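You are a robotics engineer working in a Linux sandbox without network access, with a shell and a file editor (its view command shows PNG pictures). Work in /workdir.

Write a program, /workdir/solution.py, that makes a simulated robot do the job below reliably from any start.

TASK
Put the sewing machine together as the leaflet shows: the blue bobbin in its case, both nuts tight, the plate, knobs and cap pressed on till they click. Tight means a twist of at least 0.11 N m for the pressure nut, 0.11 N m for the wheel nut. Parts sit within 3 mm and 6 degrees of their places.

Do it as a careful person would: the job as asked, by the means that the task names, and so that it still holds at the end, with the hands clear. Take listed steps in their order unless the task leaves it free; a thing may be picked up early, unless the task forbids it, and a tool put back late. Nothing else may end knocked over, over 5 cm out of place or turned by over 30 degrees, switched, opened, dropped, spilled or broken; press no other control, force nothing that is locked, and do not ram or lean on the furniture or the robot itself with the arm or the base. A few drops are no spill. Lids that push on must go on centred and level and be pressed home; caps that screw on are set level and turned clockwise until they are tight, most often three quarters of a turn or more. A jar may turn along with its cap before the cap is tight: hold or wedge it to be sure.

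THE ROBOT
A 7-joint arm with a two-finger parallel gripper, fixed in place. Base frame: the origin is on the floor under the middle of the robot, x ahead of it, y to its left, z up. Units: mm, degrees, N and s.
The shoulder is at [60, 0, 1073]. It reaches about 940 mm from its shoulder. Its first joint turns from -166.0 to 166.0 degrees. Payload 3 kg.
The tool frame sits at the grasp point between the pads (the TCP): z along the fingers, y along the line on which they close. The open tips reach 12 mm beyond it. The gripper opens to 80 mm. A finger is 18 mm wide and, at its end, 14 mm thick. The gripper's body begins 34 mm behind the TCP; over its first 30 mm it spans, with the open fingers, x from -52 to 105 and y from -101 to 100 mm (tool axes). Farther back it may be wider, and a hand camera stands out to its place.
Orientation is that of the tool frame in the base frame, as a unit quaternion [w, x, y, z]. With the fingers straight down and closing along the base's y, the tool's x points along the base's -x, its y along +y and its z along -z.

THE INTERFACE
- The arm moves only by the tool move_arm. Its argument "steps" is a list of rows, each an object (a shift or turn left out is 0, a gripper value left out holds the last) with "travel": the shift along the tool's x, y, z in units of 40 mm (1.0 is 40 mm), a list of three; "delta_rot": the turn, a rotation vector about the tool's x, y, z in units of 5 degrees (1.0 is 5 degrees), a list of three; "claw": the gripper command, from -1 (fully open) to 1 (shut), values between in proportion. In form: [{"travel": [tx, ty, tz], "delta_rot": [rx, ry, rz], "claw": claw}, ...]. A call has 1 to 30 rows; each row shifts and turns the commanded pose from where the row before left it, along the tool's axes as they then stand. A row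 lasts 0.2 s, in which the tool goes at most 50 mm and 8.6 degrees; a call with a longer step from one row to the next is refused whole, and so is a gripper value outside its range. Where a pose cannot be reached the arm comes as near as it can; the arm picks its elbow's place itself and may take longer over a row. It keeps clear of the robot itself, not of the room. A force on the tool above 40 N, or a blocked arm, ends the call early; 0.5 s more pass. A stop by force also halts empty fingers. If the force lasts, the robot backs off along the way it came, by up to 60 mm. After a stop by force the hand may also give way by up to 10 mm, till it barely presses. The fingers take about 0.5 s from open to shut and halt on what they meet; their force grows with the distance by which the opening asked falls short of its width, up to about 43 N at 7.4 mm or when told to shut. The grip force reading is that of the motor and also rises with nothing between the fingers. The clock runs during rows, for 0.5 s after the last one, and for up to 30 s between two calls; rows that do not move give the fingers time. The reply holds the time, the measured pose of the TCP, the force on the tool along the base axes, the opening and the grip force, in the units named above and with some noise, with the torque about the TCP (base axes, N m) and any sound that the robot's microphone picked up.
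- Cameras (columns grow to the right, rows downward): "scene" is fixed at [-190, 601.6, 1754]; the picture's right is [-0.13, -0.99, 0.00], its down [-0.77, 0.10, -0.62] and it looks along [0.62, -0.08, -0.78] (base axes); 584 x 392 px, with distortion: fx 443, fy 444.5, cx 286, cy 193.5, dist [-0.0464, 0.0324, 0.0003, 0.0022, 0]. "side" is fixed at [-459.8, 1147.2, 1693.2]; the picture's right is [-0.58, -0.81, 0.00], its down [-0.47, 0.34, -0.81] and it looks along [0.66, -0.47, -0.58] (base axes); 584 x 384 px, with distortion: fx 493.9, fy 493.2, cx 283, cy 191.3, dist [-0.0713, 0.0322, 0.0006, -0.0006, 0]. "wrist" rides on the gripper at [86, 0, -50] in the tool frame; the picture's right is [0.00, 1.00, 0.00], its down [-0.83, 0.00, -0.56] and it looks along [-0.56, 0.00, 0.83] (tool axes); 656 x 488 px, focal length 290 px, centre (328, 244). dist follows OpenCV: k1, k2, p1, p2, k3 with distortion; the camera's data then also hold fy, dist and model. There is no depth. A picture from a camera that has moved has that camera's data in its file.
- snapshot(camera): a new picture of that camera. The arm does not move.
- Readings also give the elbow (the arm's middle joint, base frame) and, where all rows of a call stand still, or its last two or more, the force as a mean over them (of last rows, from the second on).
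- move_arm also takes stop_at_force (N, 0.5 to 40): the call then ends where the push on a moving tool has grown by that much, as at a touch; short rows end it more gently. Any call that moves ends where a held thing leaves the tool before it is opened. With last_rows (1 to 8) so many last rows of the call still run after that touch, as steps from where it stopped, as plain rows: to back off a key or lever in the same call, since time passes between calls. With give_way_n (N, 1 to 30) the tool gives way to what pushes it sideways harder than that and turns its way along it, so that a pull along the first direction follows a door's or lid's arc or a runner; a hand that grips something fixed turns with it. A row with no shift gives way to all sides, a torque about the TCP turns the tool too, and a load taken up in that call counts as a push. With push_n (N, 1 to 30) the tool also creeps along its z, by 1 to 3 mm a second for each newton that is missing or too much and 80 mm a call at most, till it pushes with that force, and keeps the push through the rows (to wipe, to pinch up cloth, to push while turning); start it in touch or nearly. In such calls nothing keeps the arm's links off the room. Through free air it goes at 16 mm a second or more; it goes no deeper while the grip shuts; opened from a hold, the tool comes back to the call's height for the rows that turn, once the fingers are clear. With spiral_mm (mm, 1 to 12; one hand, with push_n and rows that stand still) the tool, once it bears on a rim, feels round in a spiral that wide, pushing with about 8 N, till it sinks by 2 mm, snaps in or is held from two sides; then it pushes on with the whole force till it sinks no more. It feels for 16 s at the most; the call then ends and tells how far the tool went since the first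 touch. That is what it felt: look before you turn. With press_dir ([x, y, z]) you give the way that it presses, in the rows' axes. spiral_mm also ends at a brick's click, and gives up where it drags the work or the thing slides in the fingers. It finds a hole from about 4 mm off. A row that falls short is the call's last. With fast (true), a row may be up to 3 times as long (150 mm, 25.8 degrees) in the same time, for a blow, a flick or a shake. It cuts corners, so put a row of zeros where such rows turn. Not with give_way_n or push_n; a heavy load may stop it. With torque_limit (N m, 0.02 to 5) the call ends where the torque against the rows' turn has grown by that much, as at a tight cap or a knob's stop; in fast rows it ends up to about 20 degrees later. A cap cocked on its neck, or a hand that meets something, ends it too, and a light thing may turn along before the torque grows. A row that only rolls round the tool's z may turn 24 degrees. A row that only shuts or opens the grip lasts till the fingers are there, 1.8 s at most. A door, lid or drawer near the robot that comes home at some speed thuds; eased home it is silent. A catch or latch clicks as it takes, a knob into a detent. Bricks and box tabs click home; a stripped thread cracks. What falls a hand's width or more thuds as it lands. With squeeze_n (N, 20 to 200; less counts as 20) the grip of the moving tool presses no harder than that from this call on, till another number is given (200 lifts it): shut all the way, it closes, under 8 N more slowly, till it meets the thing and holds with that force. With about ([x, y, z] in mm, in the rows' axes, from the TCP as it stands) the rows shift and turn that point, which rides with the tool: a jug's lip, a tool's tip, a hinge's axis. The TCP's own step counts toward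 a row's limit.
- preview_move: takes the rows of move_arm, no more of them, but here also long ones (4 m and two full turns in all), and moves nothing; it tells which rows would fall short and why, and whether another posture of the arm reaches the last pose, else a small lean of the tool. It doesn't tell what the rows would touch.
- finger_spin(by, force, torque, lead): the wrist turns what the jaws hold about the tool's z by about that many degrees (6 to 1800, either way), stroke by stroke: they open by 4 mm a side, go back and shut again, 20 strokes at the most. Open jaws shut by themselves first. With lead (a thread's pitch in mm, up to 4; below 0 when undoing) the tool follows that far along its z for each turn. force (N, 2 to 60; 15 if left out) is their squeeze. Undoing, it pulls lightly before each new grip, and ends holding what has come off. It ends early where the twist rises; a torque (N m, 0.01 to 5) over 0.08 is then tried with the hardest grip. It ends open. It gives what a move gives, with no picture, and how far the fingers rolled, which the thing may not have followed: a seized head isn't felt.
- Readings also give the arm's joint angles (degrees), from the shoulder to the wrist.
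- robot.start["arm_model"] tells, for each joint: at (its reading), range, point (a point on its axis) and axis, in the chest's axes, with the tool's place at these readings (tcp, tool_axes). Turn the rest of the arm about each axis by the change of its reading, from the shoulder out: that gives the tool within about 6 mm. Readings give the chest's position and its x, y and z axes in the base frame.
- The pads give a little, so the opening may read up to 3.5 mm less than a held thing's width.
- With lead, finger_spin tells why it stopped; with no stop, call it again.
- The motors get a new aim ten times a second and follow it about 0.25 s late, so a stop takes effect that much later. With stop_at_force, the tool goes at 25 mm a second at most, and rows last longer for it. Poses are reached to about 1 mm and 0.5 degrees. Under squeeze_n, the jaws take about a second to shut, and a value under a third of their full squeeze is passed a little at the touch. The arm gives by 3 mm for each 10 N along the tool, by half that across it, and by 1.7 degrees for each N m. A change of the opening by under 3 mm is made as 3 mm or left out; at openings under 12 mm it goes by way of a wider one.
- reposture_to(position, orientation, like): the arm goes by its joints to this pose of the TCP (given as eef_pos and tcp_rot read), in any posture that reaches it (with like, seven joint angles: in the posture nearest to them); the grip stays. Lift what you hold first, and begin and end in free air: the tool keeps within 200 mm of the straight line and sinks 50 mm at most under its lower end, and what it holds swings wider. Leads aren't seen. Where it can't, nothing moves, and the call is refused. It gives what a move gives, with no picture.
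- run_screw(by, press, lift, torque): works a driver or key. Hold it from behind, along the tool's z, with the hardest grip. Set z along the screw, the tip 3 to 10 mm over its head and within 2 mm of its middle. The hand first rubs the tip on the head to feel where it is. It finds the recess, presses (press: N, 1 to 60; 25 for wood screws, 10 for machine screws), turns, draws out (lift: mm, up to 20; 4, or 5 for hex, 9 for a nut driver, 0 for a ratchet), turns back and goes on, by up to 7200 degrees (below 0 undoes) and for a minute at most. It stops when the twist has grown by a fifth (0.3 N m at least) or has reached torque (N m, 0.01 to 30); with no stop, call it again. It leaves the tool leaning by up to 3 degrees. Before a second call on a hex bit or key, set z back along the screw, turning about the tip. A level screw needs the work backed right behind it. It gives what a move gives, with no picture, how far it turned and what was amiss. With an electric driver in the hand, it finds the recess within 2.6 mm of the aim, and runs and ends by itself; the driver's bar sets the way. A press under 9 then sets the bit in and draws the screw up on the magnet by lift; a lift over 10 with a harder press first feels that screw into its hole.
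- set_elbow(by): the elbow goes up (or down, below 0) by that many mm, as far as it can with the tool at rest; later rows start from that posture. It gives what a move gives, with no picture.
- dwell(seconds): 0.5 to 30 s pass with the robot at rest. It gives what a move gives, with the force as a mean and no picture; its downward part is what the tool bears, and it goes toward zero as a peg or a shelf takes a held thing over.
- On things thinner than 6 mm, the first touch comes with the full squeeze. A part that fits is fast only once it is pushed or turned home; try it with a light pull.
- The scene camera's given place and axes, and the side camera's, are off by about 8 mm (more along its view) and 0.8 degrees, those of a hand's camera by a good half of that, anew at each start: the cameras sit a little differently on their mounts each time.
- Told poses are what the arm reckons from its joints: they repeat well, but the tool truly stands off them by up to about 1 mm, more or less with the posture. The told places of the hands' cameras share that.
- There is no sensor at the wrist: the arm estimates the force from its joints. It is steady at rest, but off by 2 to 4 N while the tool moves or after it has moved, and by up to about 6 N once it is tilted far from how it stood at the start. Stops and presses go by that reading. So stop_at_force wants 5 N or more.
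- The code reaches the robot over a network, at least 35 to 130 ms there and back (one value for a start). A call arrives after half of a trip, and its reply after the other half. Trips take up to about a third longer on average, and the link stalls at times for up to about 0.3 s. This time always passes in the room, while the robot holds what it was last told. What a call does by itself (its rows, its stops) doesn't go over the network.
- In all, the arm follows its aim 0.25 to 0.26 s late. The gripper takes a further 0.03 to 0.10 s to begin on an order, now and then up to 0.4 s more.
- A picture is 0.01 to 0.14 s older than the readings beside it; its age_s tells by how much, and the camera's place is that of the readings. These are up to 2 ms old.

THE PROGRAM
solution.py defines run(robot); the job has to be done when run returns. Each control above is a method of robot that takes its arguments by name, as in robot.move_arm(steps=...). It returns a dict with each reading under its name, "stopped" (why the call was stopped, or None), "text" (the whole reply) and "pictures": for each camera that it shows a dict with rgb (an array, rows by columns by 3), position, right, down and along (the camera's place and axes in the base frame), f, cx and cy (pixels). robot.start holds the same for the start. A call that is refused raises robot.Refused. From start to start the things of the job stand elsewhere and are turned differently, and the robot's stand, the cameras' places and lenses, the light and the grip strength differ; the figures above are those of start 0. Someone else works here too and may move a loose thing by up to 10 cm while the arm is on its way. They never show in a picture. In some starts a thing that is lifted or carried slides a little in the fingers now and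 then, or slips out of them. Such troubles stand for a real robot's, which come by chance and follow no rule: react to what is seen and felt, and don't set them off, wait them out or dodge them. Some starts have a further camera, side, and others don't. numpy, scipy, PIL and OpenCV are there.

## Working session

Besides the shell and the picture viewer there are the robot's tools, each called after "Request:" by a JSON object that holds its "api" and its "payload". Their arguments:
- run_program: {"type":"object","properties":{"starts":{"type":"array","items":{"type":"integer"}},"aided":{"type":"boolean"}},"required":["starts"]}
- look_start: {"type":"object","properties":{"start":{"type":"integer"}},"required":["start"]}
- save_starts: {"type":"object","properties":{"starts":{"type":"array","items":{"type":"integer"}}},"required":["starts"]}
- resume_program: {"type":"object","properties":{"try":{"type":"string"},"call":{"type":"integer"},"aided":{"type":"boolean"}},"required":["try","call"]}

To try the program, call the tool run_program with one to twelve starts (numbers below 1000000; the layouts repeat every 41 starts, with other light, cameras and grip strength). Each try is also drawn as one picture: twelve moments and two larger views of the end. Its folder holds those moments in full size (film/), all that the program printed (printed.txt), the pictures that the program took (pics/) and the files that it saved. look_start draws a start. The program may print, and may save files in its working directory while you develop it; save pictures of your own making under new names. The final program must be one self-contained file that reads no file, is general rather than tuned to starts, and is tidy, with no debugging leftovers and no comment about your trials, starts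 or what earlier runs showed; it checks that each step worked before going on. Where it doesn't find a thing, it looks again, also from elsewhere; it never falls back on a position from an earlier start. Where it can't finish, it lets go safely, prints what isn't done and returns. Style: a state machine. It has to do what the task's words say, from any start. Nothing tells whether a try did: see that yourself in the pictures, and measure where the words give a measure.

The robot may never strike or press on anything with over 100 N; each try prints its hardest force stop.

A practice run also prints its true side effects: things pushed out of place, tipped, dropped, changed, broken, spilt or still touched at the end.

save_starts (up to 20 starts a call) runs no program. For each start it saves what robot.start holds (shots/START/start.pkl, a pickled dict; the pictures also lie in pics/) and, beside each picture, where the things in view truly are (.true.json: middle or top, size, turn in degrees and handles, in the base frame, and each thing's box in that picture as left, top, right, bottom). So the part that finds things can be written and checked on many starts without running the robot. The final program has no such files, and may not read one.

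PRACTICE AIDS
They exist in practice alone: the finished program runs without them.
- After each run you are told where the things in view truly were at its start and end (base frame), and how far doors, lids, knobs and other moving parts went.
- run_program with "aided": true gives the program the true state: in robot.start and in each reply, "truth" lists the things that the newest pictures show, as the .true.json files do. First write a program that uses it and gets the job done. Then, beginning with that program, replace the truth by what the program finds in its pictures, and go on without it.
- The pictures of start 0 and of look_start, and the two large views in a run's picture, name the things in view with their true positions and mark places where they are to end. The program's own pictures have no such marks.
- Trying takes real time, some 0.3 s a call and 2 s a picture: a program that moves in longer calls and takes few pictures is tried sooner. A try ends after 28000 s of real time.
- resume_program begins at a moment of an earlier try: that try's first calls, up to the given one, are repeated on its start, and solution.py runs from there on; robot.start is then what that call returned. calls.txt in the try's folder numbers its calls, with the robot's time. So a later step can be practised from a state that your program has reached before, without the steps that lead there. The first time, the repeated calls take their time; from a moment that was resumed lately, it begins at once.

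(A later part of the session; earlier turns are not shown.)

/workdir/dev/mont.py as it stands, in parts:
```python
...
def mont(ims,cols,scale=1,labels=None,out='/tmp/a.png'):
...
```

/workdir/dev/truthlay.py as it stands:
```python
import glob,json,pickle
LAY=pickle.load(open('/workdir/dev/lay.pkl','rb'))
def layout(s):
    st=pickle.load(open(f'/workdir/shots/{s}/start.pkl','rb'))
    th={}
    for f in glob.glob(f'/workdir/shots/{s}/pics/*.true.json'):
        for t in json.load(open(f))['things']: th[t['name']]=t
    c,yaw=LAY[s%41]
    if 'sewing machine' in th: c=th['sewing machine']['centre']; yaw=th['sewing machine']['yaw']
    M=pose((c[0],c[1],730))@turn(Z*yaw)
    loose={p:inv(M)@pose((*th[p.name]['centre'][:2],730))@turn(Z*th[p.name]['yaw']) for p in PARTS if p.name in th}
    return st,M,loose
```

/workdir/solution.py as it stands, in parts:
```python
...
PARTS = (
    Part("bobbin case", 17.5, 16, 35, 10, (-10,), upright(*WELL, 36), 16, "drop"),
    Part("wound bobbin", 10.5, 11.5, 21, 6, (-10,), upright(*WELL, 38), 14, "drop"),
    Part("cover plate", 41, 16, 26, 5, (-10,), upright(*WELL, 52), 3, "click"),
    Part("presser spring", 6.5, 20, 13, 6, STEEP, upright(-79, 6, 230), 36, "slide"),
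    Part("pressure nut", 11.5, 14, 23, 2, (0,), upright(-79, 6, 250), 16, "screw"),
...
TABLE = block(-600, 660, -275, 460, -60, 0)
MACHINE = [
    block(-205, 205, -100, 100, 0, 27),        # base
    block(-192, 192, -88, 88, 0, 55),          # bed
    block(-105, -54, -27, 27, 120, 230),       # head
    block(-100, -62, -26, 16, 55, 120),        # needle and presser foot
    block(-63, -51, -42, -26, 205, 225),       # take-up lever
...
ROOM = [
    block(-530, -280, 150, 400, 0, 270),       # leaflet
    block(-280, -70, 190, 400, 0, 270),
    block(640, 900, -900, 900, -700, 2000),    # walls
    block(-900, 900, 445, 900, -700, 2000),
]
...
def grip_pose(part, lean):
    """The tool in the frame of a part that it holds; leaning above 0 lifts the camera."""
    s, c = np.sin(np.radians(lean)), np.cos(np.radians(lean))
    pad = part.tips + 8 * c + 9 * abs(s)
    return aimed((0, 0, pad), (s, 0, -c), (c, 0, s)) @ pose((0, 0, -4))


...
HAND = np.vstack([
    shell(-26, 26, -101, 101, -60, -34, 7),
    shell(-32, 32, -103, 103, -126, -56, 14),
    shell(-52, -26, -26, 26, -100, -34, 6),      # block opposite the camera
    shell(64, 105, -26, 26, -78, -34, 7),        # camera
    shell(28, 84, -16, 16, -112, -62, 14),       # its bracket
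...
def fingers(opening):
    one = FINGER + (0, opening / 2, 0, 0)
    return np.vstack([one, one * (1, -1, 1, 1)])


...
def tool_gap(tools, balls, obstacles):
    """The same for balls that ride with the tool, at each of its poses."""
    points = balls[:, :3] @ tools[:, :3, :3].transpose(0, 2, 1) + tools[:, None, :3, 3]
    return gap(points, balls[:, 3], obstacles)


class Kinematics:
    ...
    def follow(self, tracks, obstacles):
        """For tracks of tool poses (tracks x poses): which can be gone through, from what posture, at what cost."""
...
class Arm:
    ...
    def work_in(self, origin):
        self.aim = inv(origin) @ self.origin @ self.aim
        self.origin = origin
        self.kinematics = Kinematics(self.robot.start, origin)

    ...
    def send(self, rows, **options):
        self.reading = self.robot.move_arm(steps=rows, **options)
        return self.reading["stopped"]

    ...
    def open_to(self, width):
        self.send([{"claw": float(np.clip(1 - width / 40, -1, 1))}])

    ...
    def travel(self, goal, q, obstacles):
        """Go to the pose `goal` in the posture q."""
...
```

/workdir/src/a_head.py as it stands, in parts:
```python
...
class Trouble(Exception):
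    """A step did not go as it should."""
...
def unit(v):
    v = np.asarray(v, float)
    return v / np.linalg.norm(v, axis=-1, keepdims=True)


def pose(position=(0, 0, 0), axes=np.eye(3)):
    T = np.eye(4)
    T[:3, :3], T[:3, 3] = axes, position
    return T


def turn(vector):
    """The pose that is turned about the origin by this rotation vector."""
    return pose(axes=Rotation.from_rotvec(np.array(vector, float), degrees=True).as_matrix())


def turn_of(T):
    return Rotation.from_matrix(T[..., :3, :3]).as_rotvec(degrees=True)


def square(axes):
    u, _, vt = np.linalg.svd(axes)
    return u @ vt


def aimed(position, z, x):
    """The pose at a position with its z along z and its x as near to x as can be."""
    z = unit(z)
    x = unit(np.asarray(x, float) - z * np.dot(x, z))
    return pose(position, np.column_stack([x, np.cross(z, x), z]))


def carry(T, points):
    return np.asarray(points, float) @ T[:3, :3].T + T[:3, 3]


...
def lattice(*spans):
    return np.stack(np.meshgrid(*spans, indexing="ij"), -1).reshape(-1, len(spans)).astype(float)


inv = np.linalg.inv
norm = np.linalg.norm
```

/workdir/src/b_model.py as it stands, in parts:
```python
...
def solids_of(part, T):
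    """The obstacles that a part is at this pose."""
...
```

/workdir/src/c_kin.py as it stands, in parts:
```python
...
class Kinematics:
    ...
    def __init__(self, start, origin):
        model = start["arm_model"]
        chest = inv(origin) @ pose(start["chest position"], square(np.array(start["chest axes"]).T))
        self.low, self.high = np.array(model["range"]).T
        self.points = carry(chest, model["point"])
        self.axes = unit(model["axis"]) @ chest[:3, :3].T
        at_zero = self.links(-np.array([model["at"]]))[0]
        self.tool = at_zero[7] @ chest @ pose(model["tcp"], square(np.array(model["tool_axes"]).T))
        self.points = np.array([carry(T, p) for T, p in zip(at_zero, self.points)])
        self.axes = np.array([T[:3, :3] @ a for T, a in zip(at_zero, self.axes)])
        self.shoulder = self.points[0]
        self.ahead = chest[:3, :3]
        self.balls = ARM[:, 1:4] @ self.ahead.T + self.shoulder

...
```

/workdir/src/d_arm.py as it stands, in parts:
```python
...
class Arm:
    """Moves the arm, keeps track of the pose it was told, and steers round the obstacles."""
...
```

```bash
cd /workdir && cat > src/e_view.py <<'EOF'

# ---------------------------------------------------------------- pictures

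def told_pose(picture):
    return pose(picture["position"], square(np.column_stack([picture[k] for k in ("right", "down", "along")])))


class View:
    """A picture, and the pose of the camera that took it."""

    def __init__(self, picture, tcp=None, opening=80.0):
        self.rgb = picture["rgb"].astype(np.float32)
        self.focal = np.array([picture["f"], picture.get("fy", picture["f"])])
        self.centre = np.array([picture["cx"], picture["cy"]], float)
        self.bend = np.array(picture.get("dist", np.zeros(5)), float)
        self.told = self.pose = told_pose(picture)
        self.tcp = tcp
        self.opening = opening
        self.tool = None

    @property
    def eye(self):
        return self.pose[:3, 3]

    def project(self, points):
        local = (np.asarray(points, float) - self.eye) @ self.pose[:3, :3]
        flat = local[..., :2] / np.maximum(local[..., 2:], 1e-3)
        if self.bend.any():
            square_radius = np.minimum((flat ** 2).sum(-1, keepdims=True), 1)
            flat = flat * (1 + square_radius * (self.bend[0] + square_radius * self.bend[1]))
        return np.clip(flat * self.focal + self.centre, -1e4, 1e4)

    def on_level(self, pixel, z):
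        """Where the ray through a pixel meets the level z, or None."""
        flat = (np.asarray(pixel) - self.centre) / self.focal
        ray = self.pose[:3, :3] @ (*flat / (1 + self.bend[0] * flat @ flat), 1)
        reach = (z - self.eye[2]) / ray[2]
        return self.eye + ray * reach if 0 < reach < 2500 else None

    def shows(self, points, margin=2):
        pixels = self.project(points)
        return ((pixels > margin) & (pixels < np.array(self.rgb.shape[1::-1]) - 1 - margin)).all(-1)

    def read(self, points, image=None):
        """The colours, or the values of a map of the picture, that are seen at the points."""
        return sample(self.rgb if image is None else image, self.project(points))


def sample(image, pixels):
    grid = pixels.reshape(-1, pixels.shape[-2], 2).astype(np.float32)
    return cv2.remap(image, grid, None, cv2.INTER_LINEAR).reshape(pixels.shape[:-1] + image.shape[2:])


def level_grid(x0, x1, y0, y1, z, step):
    x, y = np.meshgrid(np.arange(x0, x1 + step / 2, step), np.arange(y0, y1 + step / 2, step))
    return np.stack([x, y, np.full(x.shape, float(z))], -1)


def summit(before, at, after):
    """Where a parabola through three values has its top, from the middle one."""
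    return (before - after) / (2 * np.minimum(before - 2 * at + after, -1e-9))


class Lens:
    """How the wrist camera sits on the hand; `error` is what has been found to differ from the told values."""

    def __init__(self, picture, tool):
        self.mount = inv(tool) @ told_pose(picture)
        self.error = np.zeros(9)

    def in_tool(self, error=None):
        error = self.error if error is None else error
        return self.mount @ pose(error[:3]) @ turn(error[3:6])

    def settle(self, view, origin, error=None):
        """Give a view its pose, and that of the tool, in the frame `origin`."""
        error = self.error if error is None else error
        axes = turn(error[6:])[:3, :3] @ view.told[:3, :3] @ self.mount[:3, :3].T
        view.tool = inv(origin) @ pose(view.tcp, axes)
        view.pose = view.tool @ self.in_tool(error)
        return view

    def tool_for(self, eye, target, up):
        """The tool pose from which the camera looks at a target."""
        ahead = unit(np.subtract(target, eye))
        return aimed(eye, ahead, np.cross(ahead, up)) @ inv(self.in_tool())

EOF
cat > src/f_machine.py <<'EOF'

# ---------------------------------------------------------------- finding the machine

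TABLE_HEIGHT = 730.0
FELT = np.array([24, 0, 227.7])
DIAMONDS = lattice(-107.4 + 15.2 * np.arange(19), (-67, 67), (55.2,))
GOLD_SPOTS = lattice(np.linspace(-100, 165, 12), (-70, 70), (55,))
BLACK_SPOTS = np.vstack([lattice(np.linspace(-175, 175, 9), (-45, 45), (55,)),
                         lattice((-80, -10, 50, 90, 140), (0,), (195,)), lattice((-180, -135), (-75, 75), (55,))])
WOOD_SPOTS = np.vstack([lattice(np.linspace(-190, 190, 10), (-96, 96), (27,)),
                        lattice((-201, 201), (-70, -25, 25, 70), (27,))])
TABLE_SPOTS = np.vstack([lattice(np.linspace(-200, 200, 9), (-125, 125), (0,)),
                         lattice((-230, 230), (-80, -25, 25, 80), (0,))])


def felt_places(view, z):
    """The red patches of about the size of the felt under the reel pin."""
    r, g, b = np.moveaxis(cv2.GaussianBlur(view.rgb, (0, 0), 0.8), 2, 0)
    red = (r - g > 0.13 * r + 6) & (b > 0.8 * g) & (r > b + 8)
    count, _, stats, middles = cv2.connectedComponentsWithStats(red.astype(np.uint8))
    for k in range(1, count):
        place = view.on_level(middles[k], z)
        if place is not None and stats[k, 4] >= 6:
            if 12 < max(stats[k, 2:4]) * norm(place - view.eye) / view.focal[0] < 60:
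                yield place


def spot_machine(view, shoulder):
    """How well a view (in the base frame) shows the machine with its front to the robot, and its rough pose."""
    r, g, b = np.moveaxis(cv2.GaussianBlur(view.rgb, (0, 0), 1), 2, 0)
    light = (r + g + b) / 3 + 12
    looks = ((GOLD_SPOTS, ((r + g) / 2 - b) / light * 4 * (r > 0.98 * g)),
             (BLACK_SPOTS, (105 - light) / 35 * (np.abs(g - r) < 14)),
             (WOOD_SPOTS, (r - g) / light * 7), (TABLE_SPOTS, (g - r) / light * 9 * (light > 60)))
    looks = [(spots, np.clip(image, 0, 1)) for spots, image in looks]
    turns = np.array([turn(Z * yaw) @ pose(-FELT) for yaw in range(-180, 180, 2)])
    best = 0.0, None
    for felt in felt_places(view, TABLE_HEIGHT + FELT[2]):
        frames = pose(felt) @ turns
        score = (((shoulder - frames[:, :3, 3]) * frames[:, :3, 1]).sum(1) < -250).astype(float)
        for spots, image in looks:
            points = spots @ frames[:, :3, :3].transpose(0, 2, 1) + frames[:, None, :3, 3]
            score *= (view.read(points, image).mean(1) + 0.03) ** 0.25
        if score.max() > best[0]:
            best = score.max(), frames[score.argmax()]
    return best


def diamonds_in(view, lost):
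    """Which gold diamonds a view shows, and at which pixels. If `lost`, the felt tells which is which."""
    grid = level_grid(-160, 220, -120, 120, 55.2, 0.5)
    stamp = level_grid(-7, 7, -6, 6, 0, 0.5)
    stamp = cv2.GaussianBlur((np.abs(stamp) @ (1 / 5.5, 1 / 4, 0) < 1).astype(np.float32), (0, 0), 1.6)
    match = cv2.matchTemplate(view.read(grid, view.rgb[..., 0] - view.rgb[..., 2]), stamp, cv2.TM_CCOEFF_NORMED)
    corner = grid[12, 14]
    cells = (DIAMONDS - corner)[:, :2] * 2
    if lost:
        felts = [place for place in felt_places(view, FELT[2]) if norm(place - FELT) < 35]
        if not felts:
            return np.zeros(0, int), np.zeros((0, 2))
        felt = min(felts, key=lambda place: norm(place - FELT))
        turned = np.array([carry(turn(Z * yaw), DIAMONDS - FELT) + felt for yaw in np.arange(-5, 5.1, 0.25)])
        shifts = lattice(np.arange(-6, 6.1), np.arange(-10, 10.1), (0,))
        guesses = ((turned[:, None] + shifts[None, :, None] - corner)[..., :2] * 2).reshape(-1, len(DIAMONDS), 2)
        cells = guesses[(sample(np.maximum(match, 0), guesses) ** 3).sum(1).argmax()]
    found, places = [], []
    for k, (i, j) in enumerate(np.round(cells).astype(int)):
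        patch = match[max(j - 6, 0):j + 7, max(i - 6, 0):i + 7]
        if patch.shape != (13, 13):
            continue
        v, u = np.unravel_index(patch.argmax(), patch.shape)
        if patch[v, u] > 0.8 and 0 < u < 12 and 0 < v < 12:
            cell = i + u - 6 + summit(*patch[v, u - 1:u + 2]), j + v - 6 + summit(*patch[v - 1:v + 2, u]), 0
            place = corner + np.array(cell) / 2
            if view.shows(place + lattice((-7, 7), (-6, 6), (0,))).all():
                found.append(k)
                places.append(place)
    return np.array(found, int), view.project(np.reshape(places, (-1, 3)))


def calibrate(views, lens, origin):
    """Fit the camera's mount and the machine's pose to the diamonds; gives that pose, their count and the misfit."""
    def moved(x):
        return origin @ pose(x[9:12]) @ turn(Z * x[12])

    def misfit(x):
        misses = [lens.settle(view, moved(x), x[:9]).project(DIAMONDS[which]) - pixels for view, which, pixels in seen]
        return np.concatenate([np.concatenate(misses).ravel(), x[:9] / np.repeat((5, 0.5, 0.1), 3) * 0.6])

    x = np.concatenate([lens.error, np.zeros(4)])
    for lost in (True, False):
        seen = [(view, *diamonds_in(lens.settle(view, moved(x), x[:9]), lost)) for view in views]
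        seen = [sight for sight in seen if len(sight[1]) >= 5]
        if not seen:
            raise Trouble("the pattern on the machine's bed is not seen")
        fit = least_squares(misfit, x, loss="soft_l1", f_scale=0.3)
        x = fit.x
    lens.error = x[:9]
    for view in views:
        lens.settle(view, moved(x))
    return moved(x), len(seen), np.quantile(np.abs(fit.fun[:-9]), 0.8)

EOF
cat > dev/lib.py <<'EOF'
import glob as _g, sys, pickle, json, time
for _f in sorted(_g.glob('/workdir/src/[a-y]_*.py')): exec(compile(open(_f).read(),_f,'exec'))
sys.path.insert(0,'/workdir/dev'); from mont import mont
exec(open('/workdir/dev/truthlay.py').read())
np.set_printoptions(suppress=True,precision=2,linewidth=200)
EOF
cat > dev/t5.py <<'EOF'
exec(open('/workdir/dev/lib.py').read())
for s in range(44):
    st,M,loose=layout(s); o=f'{s:2d}'
    for c,p in st['pictures'].items():
        t=time.time(); sc,T=spot_machine(View(p),np.array([60,0,1073]))
        o+=f' | {c[:2]} {sc:.2f}'+(f' {norm((inv(M)@T)[:3,3]):4.0f} {turn_of(inv(M)@T)[2]:4.0f}' if T is not None else ' '*10)
    print(o)
L=[l for l in pickle.load(open('runs/006_start24/log.pkl','rb')) if l['cam']=='wrist']
st,M,_=layout(24); A=type('R',(),{'start':st}); arm=Arm(A)
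for ids in ([2],[2,5],[2,5,7,11,17],[2,5,8,21,24,28],range(5,30)):
    lens=Lens(st['pictures']['wrist'],arm.tool); t=time.time()
    o,n,m=calibrate([View(L[i]['pic'],L[i]['p']) for i in ids],lens,M@pose((9,-8,0))@turn(Z*2)); print(n,round(m,2),o[:3,3],turn_of(o)[2].round(2),lens.error,'%.1fs'%(time.time()-t))
EOF
python dev/t5.py
```

```text
 0 | sc 0.67   10   -1 | wr 0.73    4   -3 | si 0.67   20   -3
 1 | sc 0.66   11   -1 | wr 0.48   17   -3 | si 0.68   17   -1
 2 | sc 0.47   45    7 | wr 0.71    8    1 | si 0.67   18   -3
 3 | sc 0.72   11    1 | wr 0.21  298  -11 | si 0.81   22    1
 4 | sc 0.87   28    1 | wr 0.76    7   -1 | si 0.59    2   -1
 5 | sc 0.73   11   -1 | wr 0.57   14   -3 | si 0.76   19    1
 6 | sc 0.76   22   -1 | wr 0.75    7   -3 | si 0.77    8    1
 7 | sc 0.73    4   -1 | wr 0.31  289  -65 | si 0.90   13   -1
 8 | sc 0.69   19   -1 | wr 0.75    7   -1 | si 0.88   14   -1
 9 | sc 0.68    7    0 | wr 0.27  411    2 | si 0.69    7   -2
10 | sc 0.64    9   -3 | wr 0.67    5   -3 | si 0.69   19   -1
11 | sc 0.54   19    1 | wr 0.63    4    3 | si 0.75    6    1
12 | sc 0.77   30    1 | wr 0.51   12    3 | si 0.83    9    1
13 | sc 0.77   24   -1 | wr 0.00           | si 0.68    5   -1
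14 | sc 0.71   17   -1 | wr 0.77   13   -1 | si 0.84   22    1
15 | sc 0.72    9    1 | wr 0.68    5   -3 | si 0.78   21   -1
16 | sc 0.68    9   -2 | wr 0.26  246  -50 | si 0.83    9    0
17 | sc 0.63   27    3 | wr 0.18  219  -27 | si 0.79   12    1
18 | sc 0.72   20   -1 | wr 0.73    8   -3 | si 0.68    9   -1
19 | sc 0.28   13  -11 | wr 0.76   10    1 | si 0.83    6    1
20 | sc 0.81    8   -3 | wr 0.58    8    1 | si 0.95   12    1
21 | sc 0.64   32   -3 | wr 0.73    5   -1 | si 0.68   13   -1
22 | sc 0.50   48   -1 | wr 0.58   11   -7 | si 0.79    7    1
23 | sc 0.61   33    1 | wr 0.76   11   -1 | si 0.67   18   -1
24 | sc 0.78   40   -3 | wr 0.76    3   -1 | si 0.73   47   -3
25 | sc 0.75   12   -1 | wr 0.82    4    1 | si 0.72   12   -1
26 | sc 0.76   24   -1 | wr 0.76    8   -1 | si 0.83    6   -1
27 | sc 0.48   31  -11 | wr 0.71   17   -3 | si 0.78   25   -1
28 | sc 0.70   34   -1 | wr 0.00           | si 0.75   32   -1
29 | sc 0.78   14   -1 | wr 0.66    3    1 | si 0.90   28   -1
30 | sc 0.76   10    1 | wr 0.51    9   -1 | si 0.72   16   -1
31 | sc 0.67   35    3 | wr 0.76    6   -1 | si 0.90   16    1
32 | sc 0.78   19   -1 | wr 0.82    7    3 | si 0.75   20   -3
33 | sc 0.77   29    1 | wr 0.52    4    1 | si 0.84    5   -1
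34 | sc 0.73    6    2 | wr 0.72    2    4 | si 0.85    8   -2
35 | sc 0.79   20   -1 | wr 0.41    2   -1 | si 0.79    9   -1
36 | sc 0.28  378   37 | wr 0.66    9   -1 | si 0.37  393   29
37 | sc 0.78   10    1 | wr 0.73    6   -1 | si 0.62   24   -1
38 | sc 0.72   26   -1 | wr 0.57    1   -3 | si 0.71   18    1
39 | sc 0.69   10    0 | wr 0.70    6    0 | si 0.74   19    0
40 | sc 0.70    7   -1 | wr 0.73    1   -3 | si 0.76   22   -1
41 | sc 0.76    7   -1 | wr 0.79   10   -1 | si 0.41   16   -1
42 | sc 0.79   11    1 | wr 0.78    5    3 | si 0.90    7    1
43 | sc 0.65   11    3 | wr 0.65    8   -3 | si 0.76    7   -3
1 0.04 [403.9  408.39 736.33] -45.3 [ 0.   -0.    0.   -0.   -0.04 -0.01 -0.   -0.    0.  ] 0.1s
2 0.05 [403.35 411.37 736.42] -45.17 [ 2.88  0.08  0.49 -0.19 -0.08 -0.15 -0.01 -0.    0.  ] 0.2s
5 0.07 [403.95 410.01 730.81] -45.08 [ 2.63 -1.46  5.97 -0.11 -0.19 -0.33  0.01 -0.03 -0.06] 0.3s
6 0.13 [402.83 409.62 730.08] -44.98 [ 1.87 -2.68  5.94 -0.19 -0.16 -0.29 -0.    0.09  0.01] 0.4s
25 0.17 [403.81 409.58 730.26] -45.04 [ 2.11 -1.8   6.16 -0.07 -0.19 -0.26 -0.02 -0.06  0.01] 1.6s
```

```bash
cd /workdir && cat > dev/job0.py <<'EOF'
np.set_printoptions(suppress=True,precision=2,linewidth=200)
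import pickle
OUTLOOKS = (
    ((0, -120, 540), (0, -30, 0), (0, -1, 0)),
    ((-190, -110, 420), (-170, -30, 0), (-1, -0.3, 0)),
    ((-110, -230, 330), (-30, -20, 60), (0, 1, 0)),
    ((130, -230, 330), (40, -20, 60), (0, 1, 0)),
    ((220, -100, 420), (190, -20, 0), (1, -0.3, 0)),
    ((30, -10, 440), (10, -20, 0), (0, 1, 0)),
    ((20, -200, 340), (20, -60, 55), (0, -1, 0)),
)
class Job:
    def __init__(s,robot):
        s.robot=robot; s.arm=Arm(robot); s.lens=Lens(robot.start['pictures']['wrist'],s.arm.tool); s.loose={}; s.done=[]; s.log=[]; s.truth={}
    def obstacles(s,but=None):
        return MACHINE+ROOM+[o for p in s.done for o in solids_of(p,p.seat)]+[o for p,T in s.loose.items() if p is not but for o in solids_of(p,T)]
    def snap(s,name=''):
        s.arm.send([{}]); d=s.robot.snapshot(camera='wrist'); pic=d['pictures']['wrist']
        for t in d.get('truth') or []: s.truth[t['name']]=t
        s.log.append(dict(name=name,pic=pic,tcp=np.array(s.arm.reading['eef_pos']),opening=s.arm.opening,aim=s.arm.aim,truth=d.get('truth')))
        return s.lens.settle(View(pic,np.array(s.arm.reading['eef_pos']),s.arm.opening),s.arm.origin)
    def choose(s,tracks,balls,obstacles,least=3,extra=0):
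        room=np.min([np.minimum(tool_gap(tracks[:,k],balls,obstacles),tool_gap(tracks[:,k],HAND,[TABLE])) for k in range(tracks.shape[1])],0)
        free=np.flatnonzero(room>least)
        if not len(free): return None
        i,q,c=s.arm.kinematics.follow(tracks[free],obstacles+[TABLE])
        if not len(i): return None
        i=free[i]; c=c+(np.maximum(15-room[i],0)/6)**2+np.broadcast_to(extra,len(tracks))[i]+(np.abs(q-s.arm.joints)*(1,1,1,1,.6,.6,.3)).max(1)/150
        k=c.argmin(); return c[k],tracks[i[k]],q[k]
    def look(s,eye,target,up,name=''):
        rolls=np.array([0,20,-20,45,-45,90,-90,180]); ahead=unit(np.subtract(target,eye))
        tools=np.array([[s.lens.tool_for(eye,target,carry(turn(ahead*r),up))] for r in rolls])
        w=s.choose(tools,np.vstack([HAND,fingers(s.arm.opening)]),s.obstacles(),20,np.abs(rolls)/12)
        if w is None: print('no way to look',eye); return None
        s.arm.travel(w[1][0],w[2],s.obstacles()+[TABLE]); return s.snap(name)
    def find(s):
        sc,T=max((spot_machine(View(p),s.arm.kinematics.shoulder) for p in s.robot.start['pictures'].values()),key=lambda b:b[0])
        s.arm.work_in(T); views=[s.look(*OUTLOOKS[0],name='survey')]
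        sc,T=spot_machine(s.lens.settle(views[0],np.eye(4)),carry(s.arm.origin,s.arm.kinematics.shoulder))
        s.arm.work_in(calibrate(views,s.lens,T)[0])
        views+=[v for v in (s.look(*o,name='survey') for o in OUTLOOKS[1:]) if v]
        o,n,m=calibrate(views,s.lens,s.arm.origin); s.arm.work_in(o)
        print('machine',o[:3,3],turn_of(o)[2].round(2),n,m.round(2),s.lens.error,'t',s.arm.reading['time'])
    def true_pose(s,p):
        t=s.truth[p.name]; T=inv(s.arm.origin)@pose(t['centre'])@turn(Z*t['yaw']); T[2,3]=0; return T
    def save(s): pickle.dump(dict(log=s.log,origin=s.arm.origin,error=s.lens.error,mount=s.lens.mount,loose={p.name:T for p,T in s.loose.items()}),open('log.pkl','wb'))
EOF
cat > dev/p2.py <<'EOF'
def run(robot):
    J=Job(robot); J.find()
    J.loose={p:J.true_pose(p) for p in PARTS if p.name in J.truth}
    for p,T in J.loose.items():
        ways=[]
        for lean in (p.leans[::-1] if p.seat[2,2]<.5 else p.leans)+(30,):
            G=grip_pose(p,lean); tr=np.array([[T@pose(Z*h)@turn(Z*y)@G for h in (55,25,0)] for y in (np.arange(0,360,15) if p.radius!=41 else (0,180))])
            w=J.choose(tr,np.vstack([HAND,fingers(p.width+14)]),J.obstacles(p))
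            if w: break
        if not w: print('no grasp',p.name); continue
        J.arm.open_to(80); J.arm.travel(w[1][0],w[2],J.obstacles()+[TABLE]); J.snap(p.name)
    J.save(); print(J.arm.reading['time'])
EOF
cat src/[a-y]_*.py dev/job0.py dev/p2.py > solution.py
```

```text
(no output)
```

Request:
{"api": "run_program", "payload": {"starts": [24,10,0], "aided": true}}

```text
start 24: the program ran to its end; ended at 166 s after 124 calls; force stops 0; side effects: none; picture: runs/010_start24/film.png
truly, at the start (base frame, mm): bobbin case middle [119.0, 477.0, 738.0], turned -115.0 degrees; wound bobbin middle [275.0, 317.0, 736.0], turned 88.0 degrees; presser spring middle [296.0, 188.0, 740.0], turned 79.0 degrees; hand wheel middle [553.0, 122.0, 748.0], turned -140.0 degrees; thread reel middle [409.0, 96.0, 752.0], turned 155.0 degrees; empty bobbin middle [201.0, 654.0, 736.0], turned -79.0 degrees; cover plate middle [121.0, 624.0, 738.0], turned -159.0 degrees; pressure nut middle [320.0, 235.0, 737.0], turned 108.0 degrees; tension knob middle [257.0, 251.0, 740.0], turned -166.0 degrees; stitch knob middle [678.0, 308.0, 741.0], turned 118.0 degrees; wheel nut middle [569.0, -7.0, 738.0], turned 54.0 degrees; reel cap middle [675.0, 189.0, 737.0], turned -156.0 degrees; sewing machine middle [403.0, 410.0, 872.0], turned -45.0 degrees
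truly, at the end (base frame, mm): bobbin case middle [119.0, 477.0, 738.0], turned -115.0 degrees; wound bobbin middle [275.0, 317.0, 736.0], turned 88.0 degrees; presser spring middle [296.0, 188.0, 740.0], turned 79.0 degrees; hand wheel middle [553.0, 122.0, 748.0], turned -140.0 degrees; thread reel middle [409.0, 96.0, 752.0], turned 155.0 degrees; empty bobbin middle [201.0, 654.0, 736.0], turned -79.0 degrees; cover plate middle [121.0, 624.0, 738.0], turned -159.0 degrees; pressure nut middle [320.0, 235.0, 737.0], turned 108.0 degrees; tension knob middle [257.0, 251.0, 740.0], turned -166.0 degrees; stitch knob middle [678.0, 308.0, 741.0], turned 118.0 degrees; wheel nut middle [569.0, -7.0, 738.0], turned 54.0 degrees; reel cap middle [675.0, 189.0, 737.0], turned -156.0 degrees; sewing machine middle [403.0, 410.0, 872.0], turned -45.0 degrees
machine [403.59 409.58 730.34] -44.98 7 0.11 [ 1.72 -1.72  6.14 -0.06 -0.13 -0.19 -0.04 -0.04  0.12] t 49.6
166.0

start 10: the program ran to its end; ended at 161 s after 119 calls; force stops 0; side effects: none; picture: runs/010_start10/film.png
truly, at the start (base frame, mm): bobbin case middle [214.0, 565.0, 738.0], turned -5.0 degrees; wound bobbin middle [299.0, 497.0, 736.0], turned -91.0 degrees; presser spring middle [757.0, 263.0, 740.0], turned -144.0 degrees; hand wheel middle [927.0, 189.0, 748.0], turned 55.0 degrees; thread reel middle [410.0, 459.0, 752.0], turned -112.0 degrees; empty bobbin middle [278.0, 719.0, 736.0], turned -143.0 degrees; cover plate middle [393.0, 726.0, 738.0], turned 126.0 degrees; pressure nut middle [358.0, 438.0, 737.0], turned 54.0 degrees; tension knob middle [343.0, 616.0, 740.0], turned -18.0 degrees; stitch knob middle [499.0, 377.0, 741.0], turned 21.0 degrees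; wheel nut middle [514.0, 268.0, 738.0], turned -105.0 degrees; reel cap middle [622.0, 244.0, 737.0], turned 130.0 degrees
truly, at the end (base frame, mm): bobbin case middle [214.0, 565.0, 738.0], turned -5.0 degrees; wound bobbin middle [299.0, 497.0, 736.0], turned -91.0 degrees; presser spring middle [757.0, 263.0, 740.0], turned -144.0 degrees; hand wheel middle [927.0, 189.0, 748.0], turned 55.0 degrees; thread reel middle [410.0, 459.0, 752.0], turned -112.0 degrees; empty bobbin middle [278.0, 719.0, 736.0], turned -143.0 degrees; cover plate middle [393.0, 726.0, 738.0], turned 126.0 degrees; pressure nut middle [358.0, 438.0, 737.0], turned 54.0 degrees; tension knob middle [343.0, 616.0, 740.0], turned -18.0 degrees; stitch knob middle [499.0, 377.0, 741.0], turned 21.0 degrees; wheel nut middle [514.0, 268.0, 738.0], turned -105.0 degrees; reel cap middle [654.0, 150.0, 737.0], turned 129.0 degrees; sewing machine middle [615.0, 481.0, 872.0], turned -45.0 degrees
machine [616.04 479.79 730.45] -45.07 5 0.09 [-1.7   1.12 -5.47 -0.33 -0.05 -0.43  0.03  0.03 -0.08] t 50.4
160.7

start 0: the program crashed; ended at 109 s after 85 calls; force stops 0; side effects: none; picture: runs/010_start0/film.png
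truly, at the start (base frame, mm): bobbin case middle [292.0, 506.0, 738.0], turned 52.0 degrees; wound bobbin middle [357.0, 508.0, 736.0], turned 32.0 degrees; presser spring middle [187.0, 576.0, 740.0], turned 41.0 degrees; hand wheel middle [828.0, 159.0, 748.0], turned -29.0 degrees; thread reel middle [633.0, 150.0, 752.0], turned 4.0 degrees; empty bobbin middle [491.0, 400.0, 736.0], turned -78.0 degrees; cover plate middle [294.0, 794.0, 738.0], turned 25.0 degrees; pressure nut middle [351.0, 685.0, 737.0], turned -92.0 degrees; tension knob middle [479.0, 270.0, 740.0], turned -180.0 degrees; stitch knob middle [572.0, 266.0, 741.0], turned 140.0 degrees; wheel nut middle [662.0, 219.0, 738.0], turned -129.0 degrees; reel cap middle [792.0, 295.0, 737.0], turned -56.0 degrees
truly, at the end (base frame, mm): bobbin case middle [292.0, 506.0, 738.0], turned 52.0 degrees; wound bobbin middle [357.0, 508.0, 736.0], turned 32.0 degrees; presser spring middle [187.0, 576.0, 740.0], turned 41.0 degrees; hand wheel middle [828.0, 159.0, 748.0], turned -29.0 degrees; thread reel middle [633.0, 150.0, 752.0], turned 4.0 degrees; empty bobbin middle [491.0, 400.0, 736.0], turned -78.0 degrees; cover plate middle [294.0, 794.0, 738.0], turned 25.0 degrees; pressure nut middle [351.0, 685.0, 737.0], turned -92.0 degrees; tension knob middle [479.0, 270.0, 740.0], turned -180.0 degrees; stitch knob middle [572.0, 266.0, 741.0], turned 140.0 degrees; wheel nut middle [662.0, 219.0, 738.0], turned -129.0 degrees; reel cap middle [792.0, 295.0, 737.0], turned -56.0 degrees; sewing machine middle [580.0, 516.0, 872.0], turned -45.0 degrees
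machine [580.57 515.55 729.62] -45.04 6 0.07 [-2.15 -2.32 -0.47 -0.35  0.01 -0.6  -0.04 -0.    0.  ] t 50.4
Traceback (most recent call last):
  File "solution.py", line 705, in run
    J.arm.open_to(80); J.arm.travel(w[1][0],w[2],J.obstacles()+[TABLE]); J.snap(p.name)
                       ~~~~~~~~~~~~^^^^^^^^^^^^^^^^^^^^^^^^^^^^^^^^^^^^
  File "solution.py", line 441, in travel
    for corner in self.route(q, obstacles):
                  ~~~~~~~~~~^^^^^^^^^^^^^^
  File "solution.py", line 436, in route
    raise Trouble("no free way for the arm")
<run_path>.Trouble: no free way for the arm
```

```bash
cd /workdir && cat >> dev/lib.py <<'EOF'
def load(run):
    D=pickle.load(open(f'/workdir/runs/{run}/log.pkl','rb'))
    lens=Lens.__new__(Lens); lens.mount=D['mount']; lens.error=D['error']; V=[]
    for l in D['log']:
        v=lens.settle(View(l['pic'],l['tcp'],l['opening']),D['origin']); v.name=l['name']; v.log=l; V.append(v)
    return D,lens,V
BY={p.name:p for p in PARTS}
def u8(x): return np.clip(x,0,255).astype(np.uint8)
def crop(v,P,half,size=300):
    c=v.project(P); r=half*290/norm(P-v.eye); g=np.linspace(-r,r,size); gx,gy=np.meshgrid(g,g)
    im=u8(cv2.remap(v.rgb,(gx+c[0]).astype(np.float32),(gy+c[1]).astype(np.float32),cv2.INTER_CUBIC))
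    return im,(lambda uv:(uv-c+r)*(size-1)/(2*r))
EOF
python - <<'EOF'
exec(open('/workdir/dev/lib.py').read())
D,lens,V=load('010_start10'); mont([u8(v.rgb) for v in V[:7]],4,.75,out='/tmp/a.png')
ims=[]
for r in ('010_start24','010_start10'):
    D,lens,V=load(r)
    for v in V[7:]:
        p=BY[v.name]; ims.append(crop(v,carry(D['loose'][v.name],Z*p.height/2),max(p.radius,p.height/2)*1.4+3)[0])
mont(ims,6,out='/tmp/b.png')
EOF
```

```text
(no output)
```

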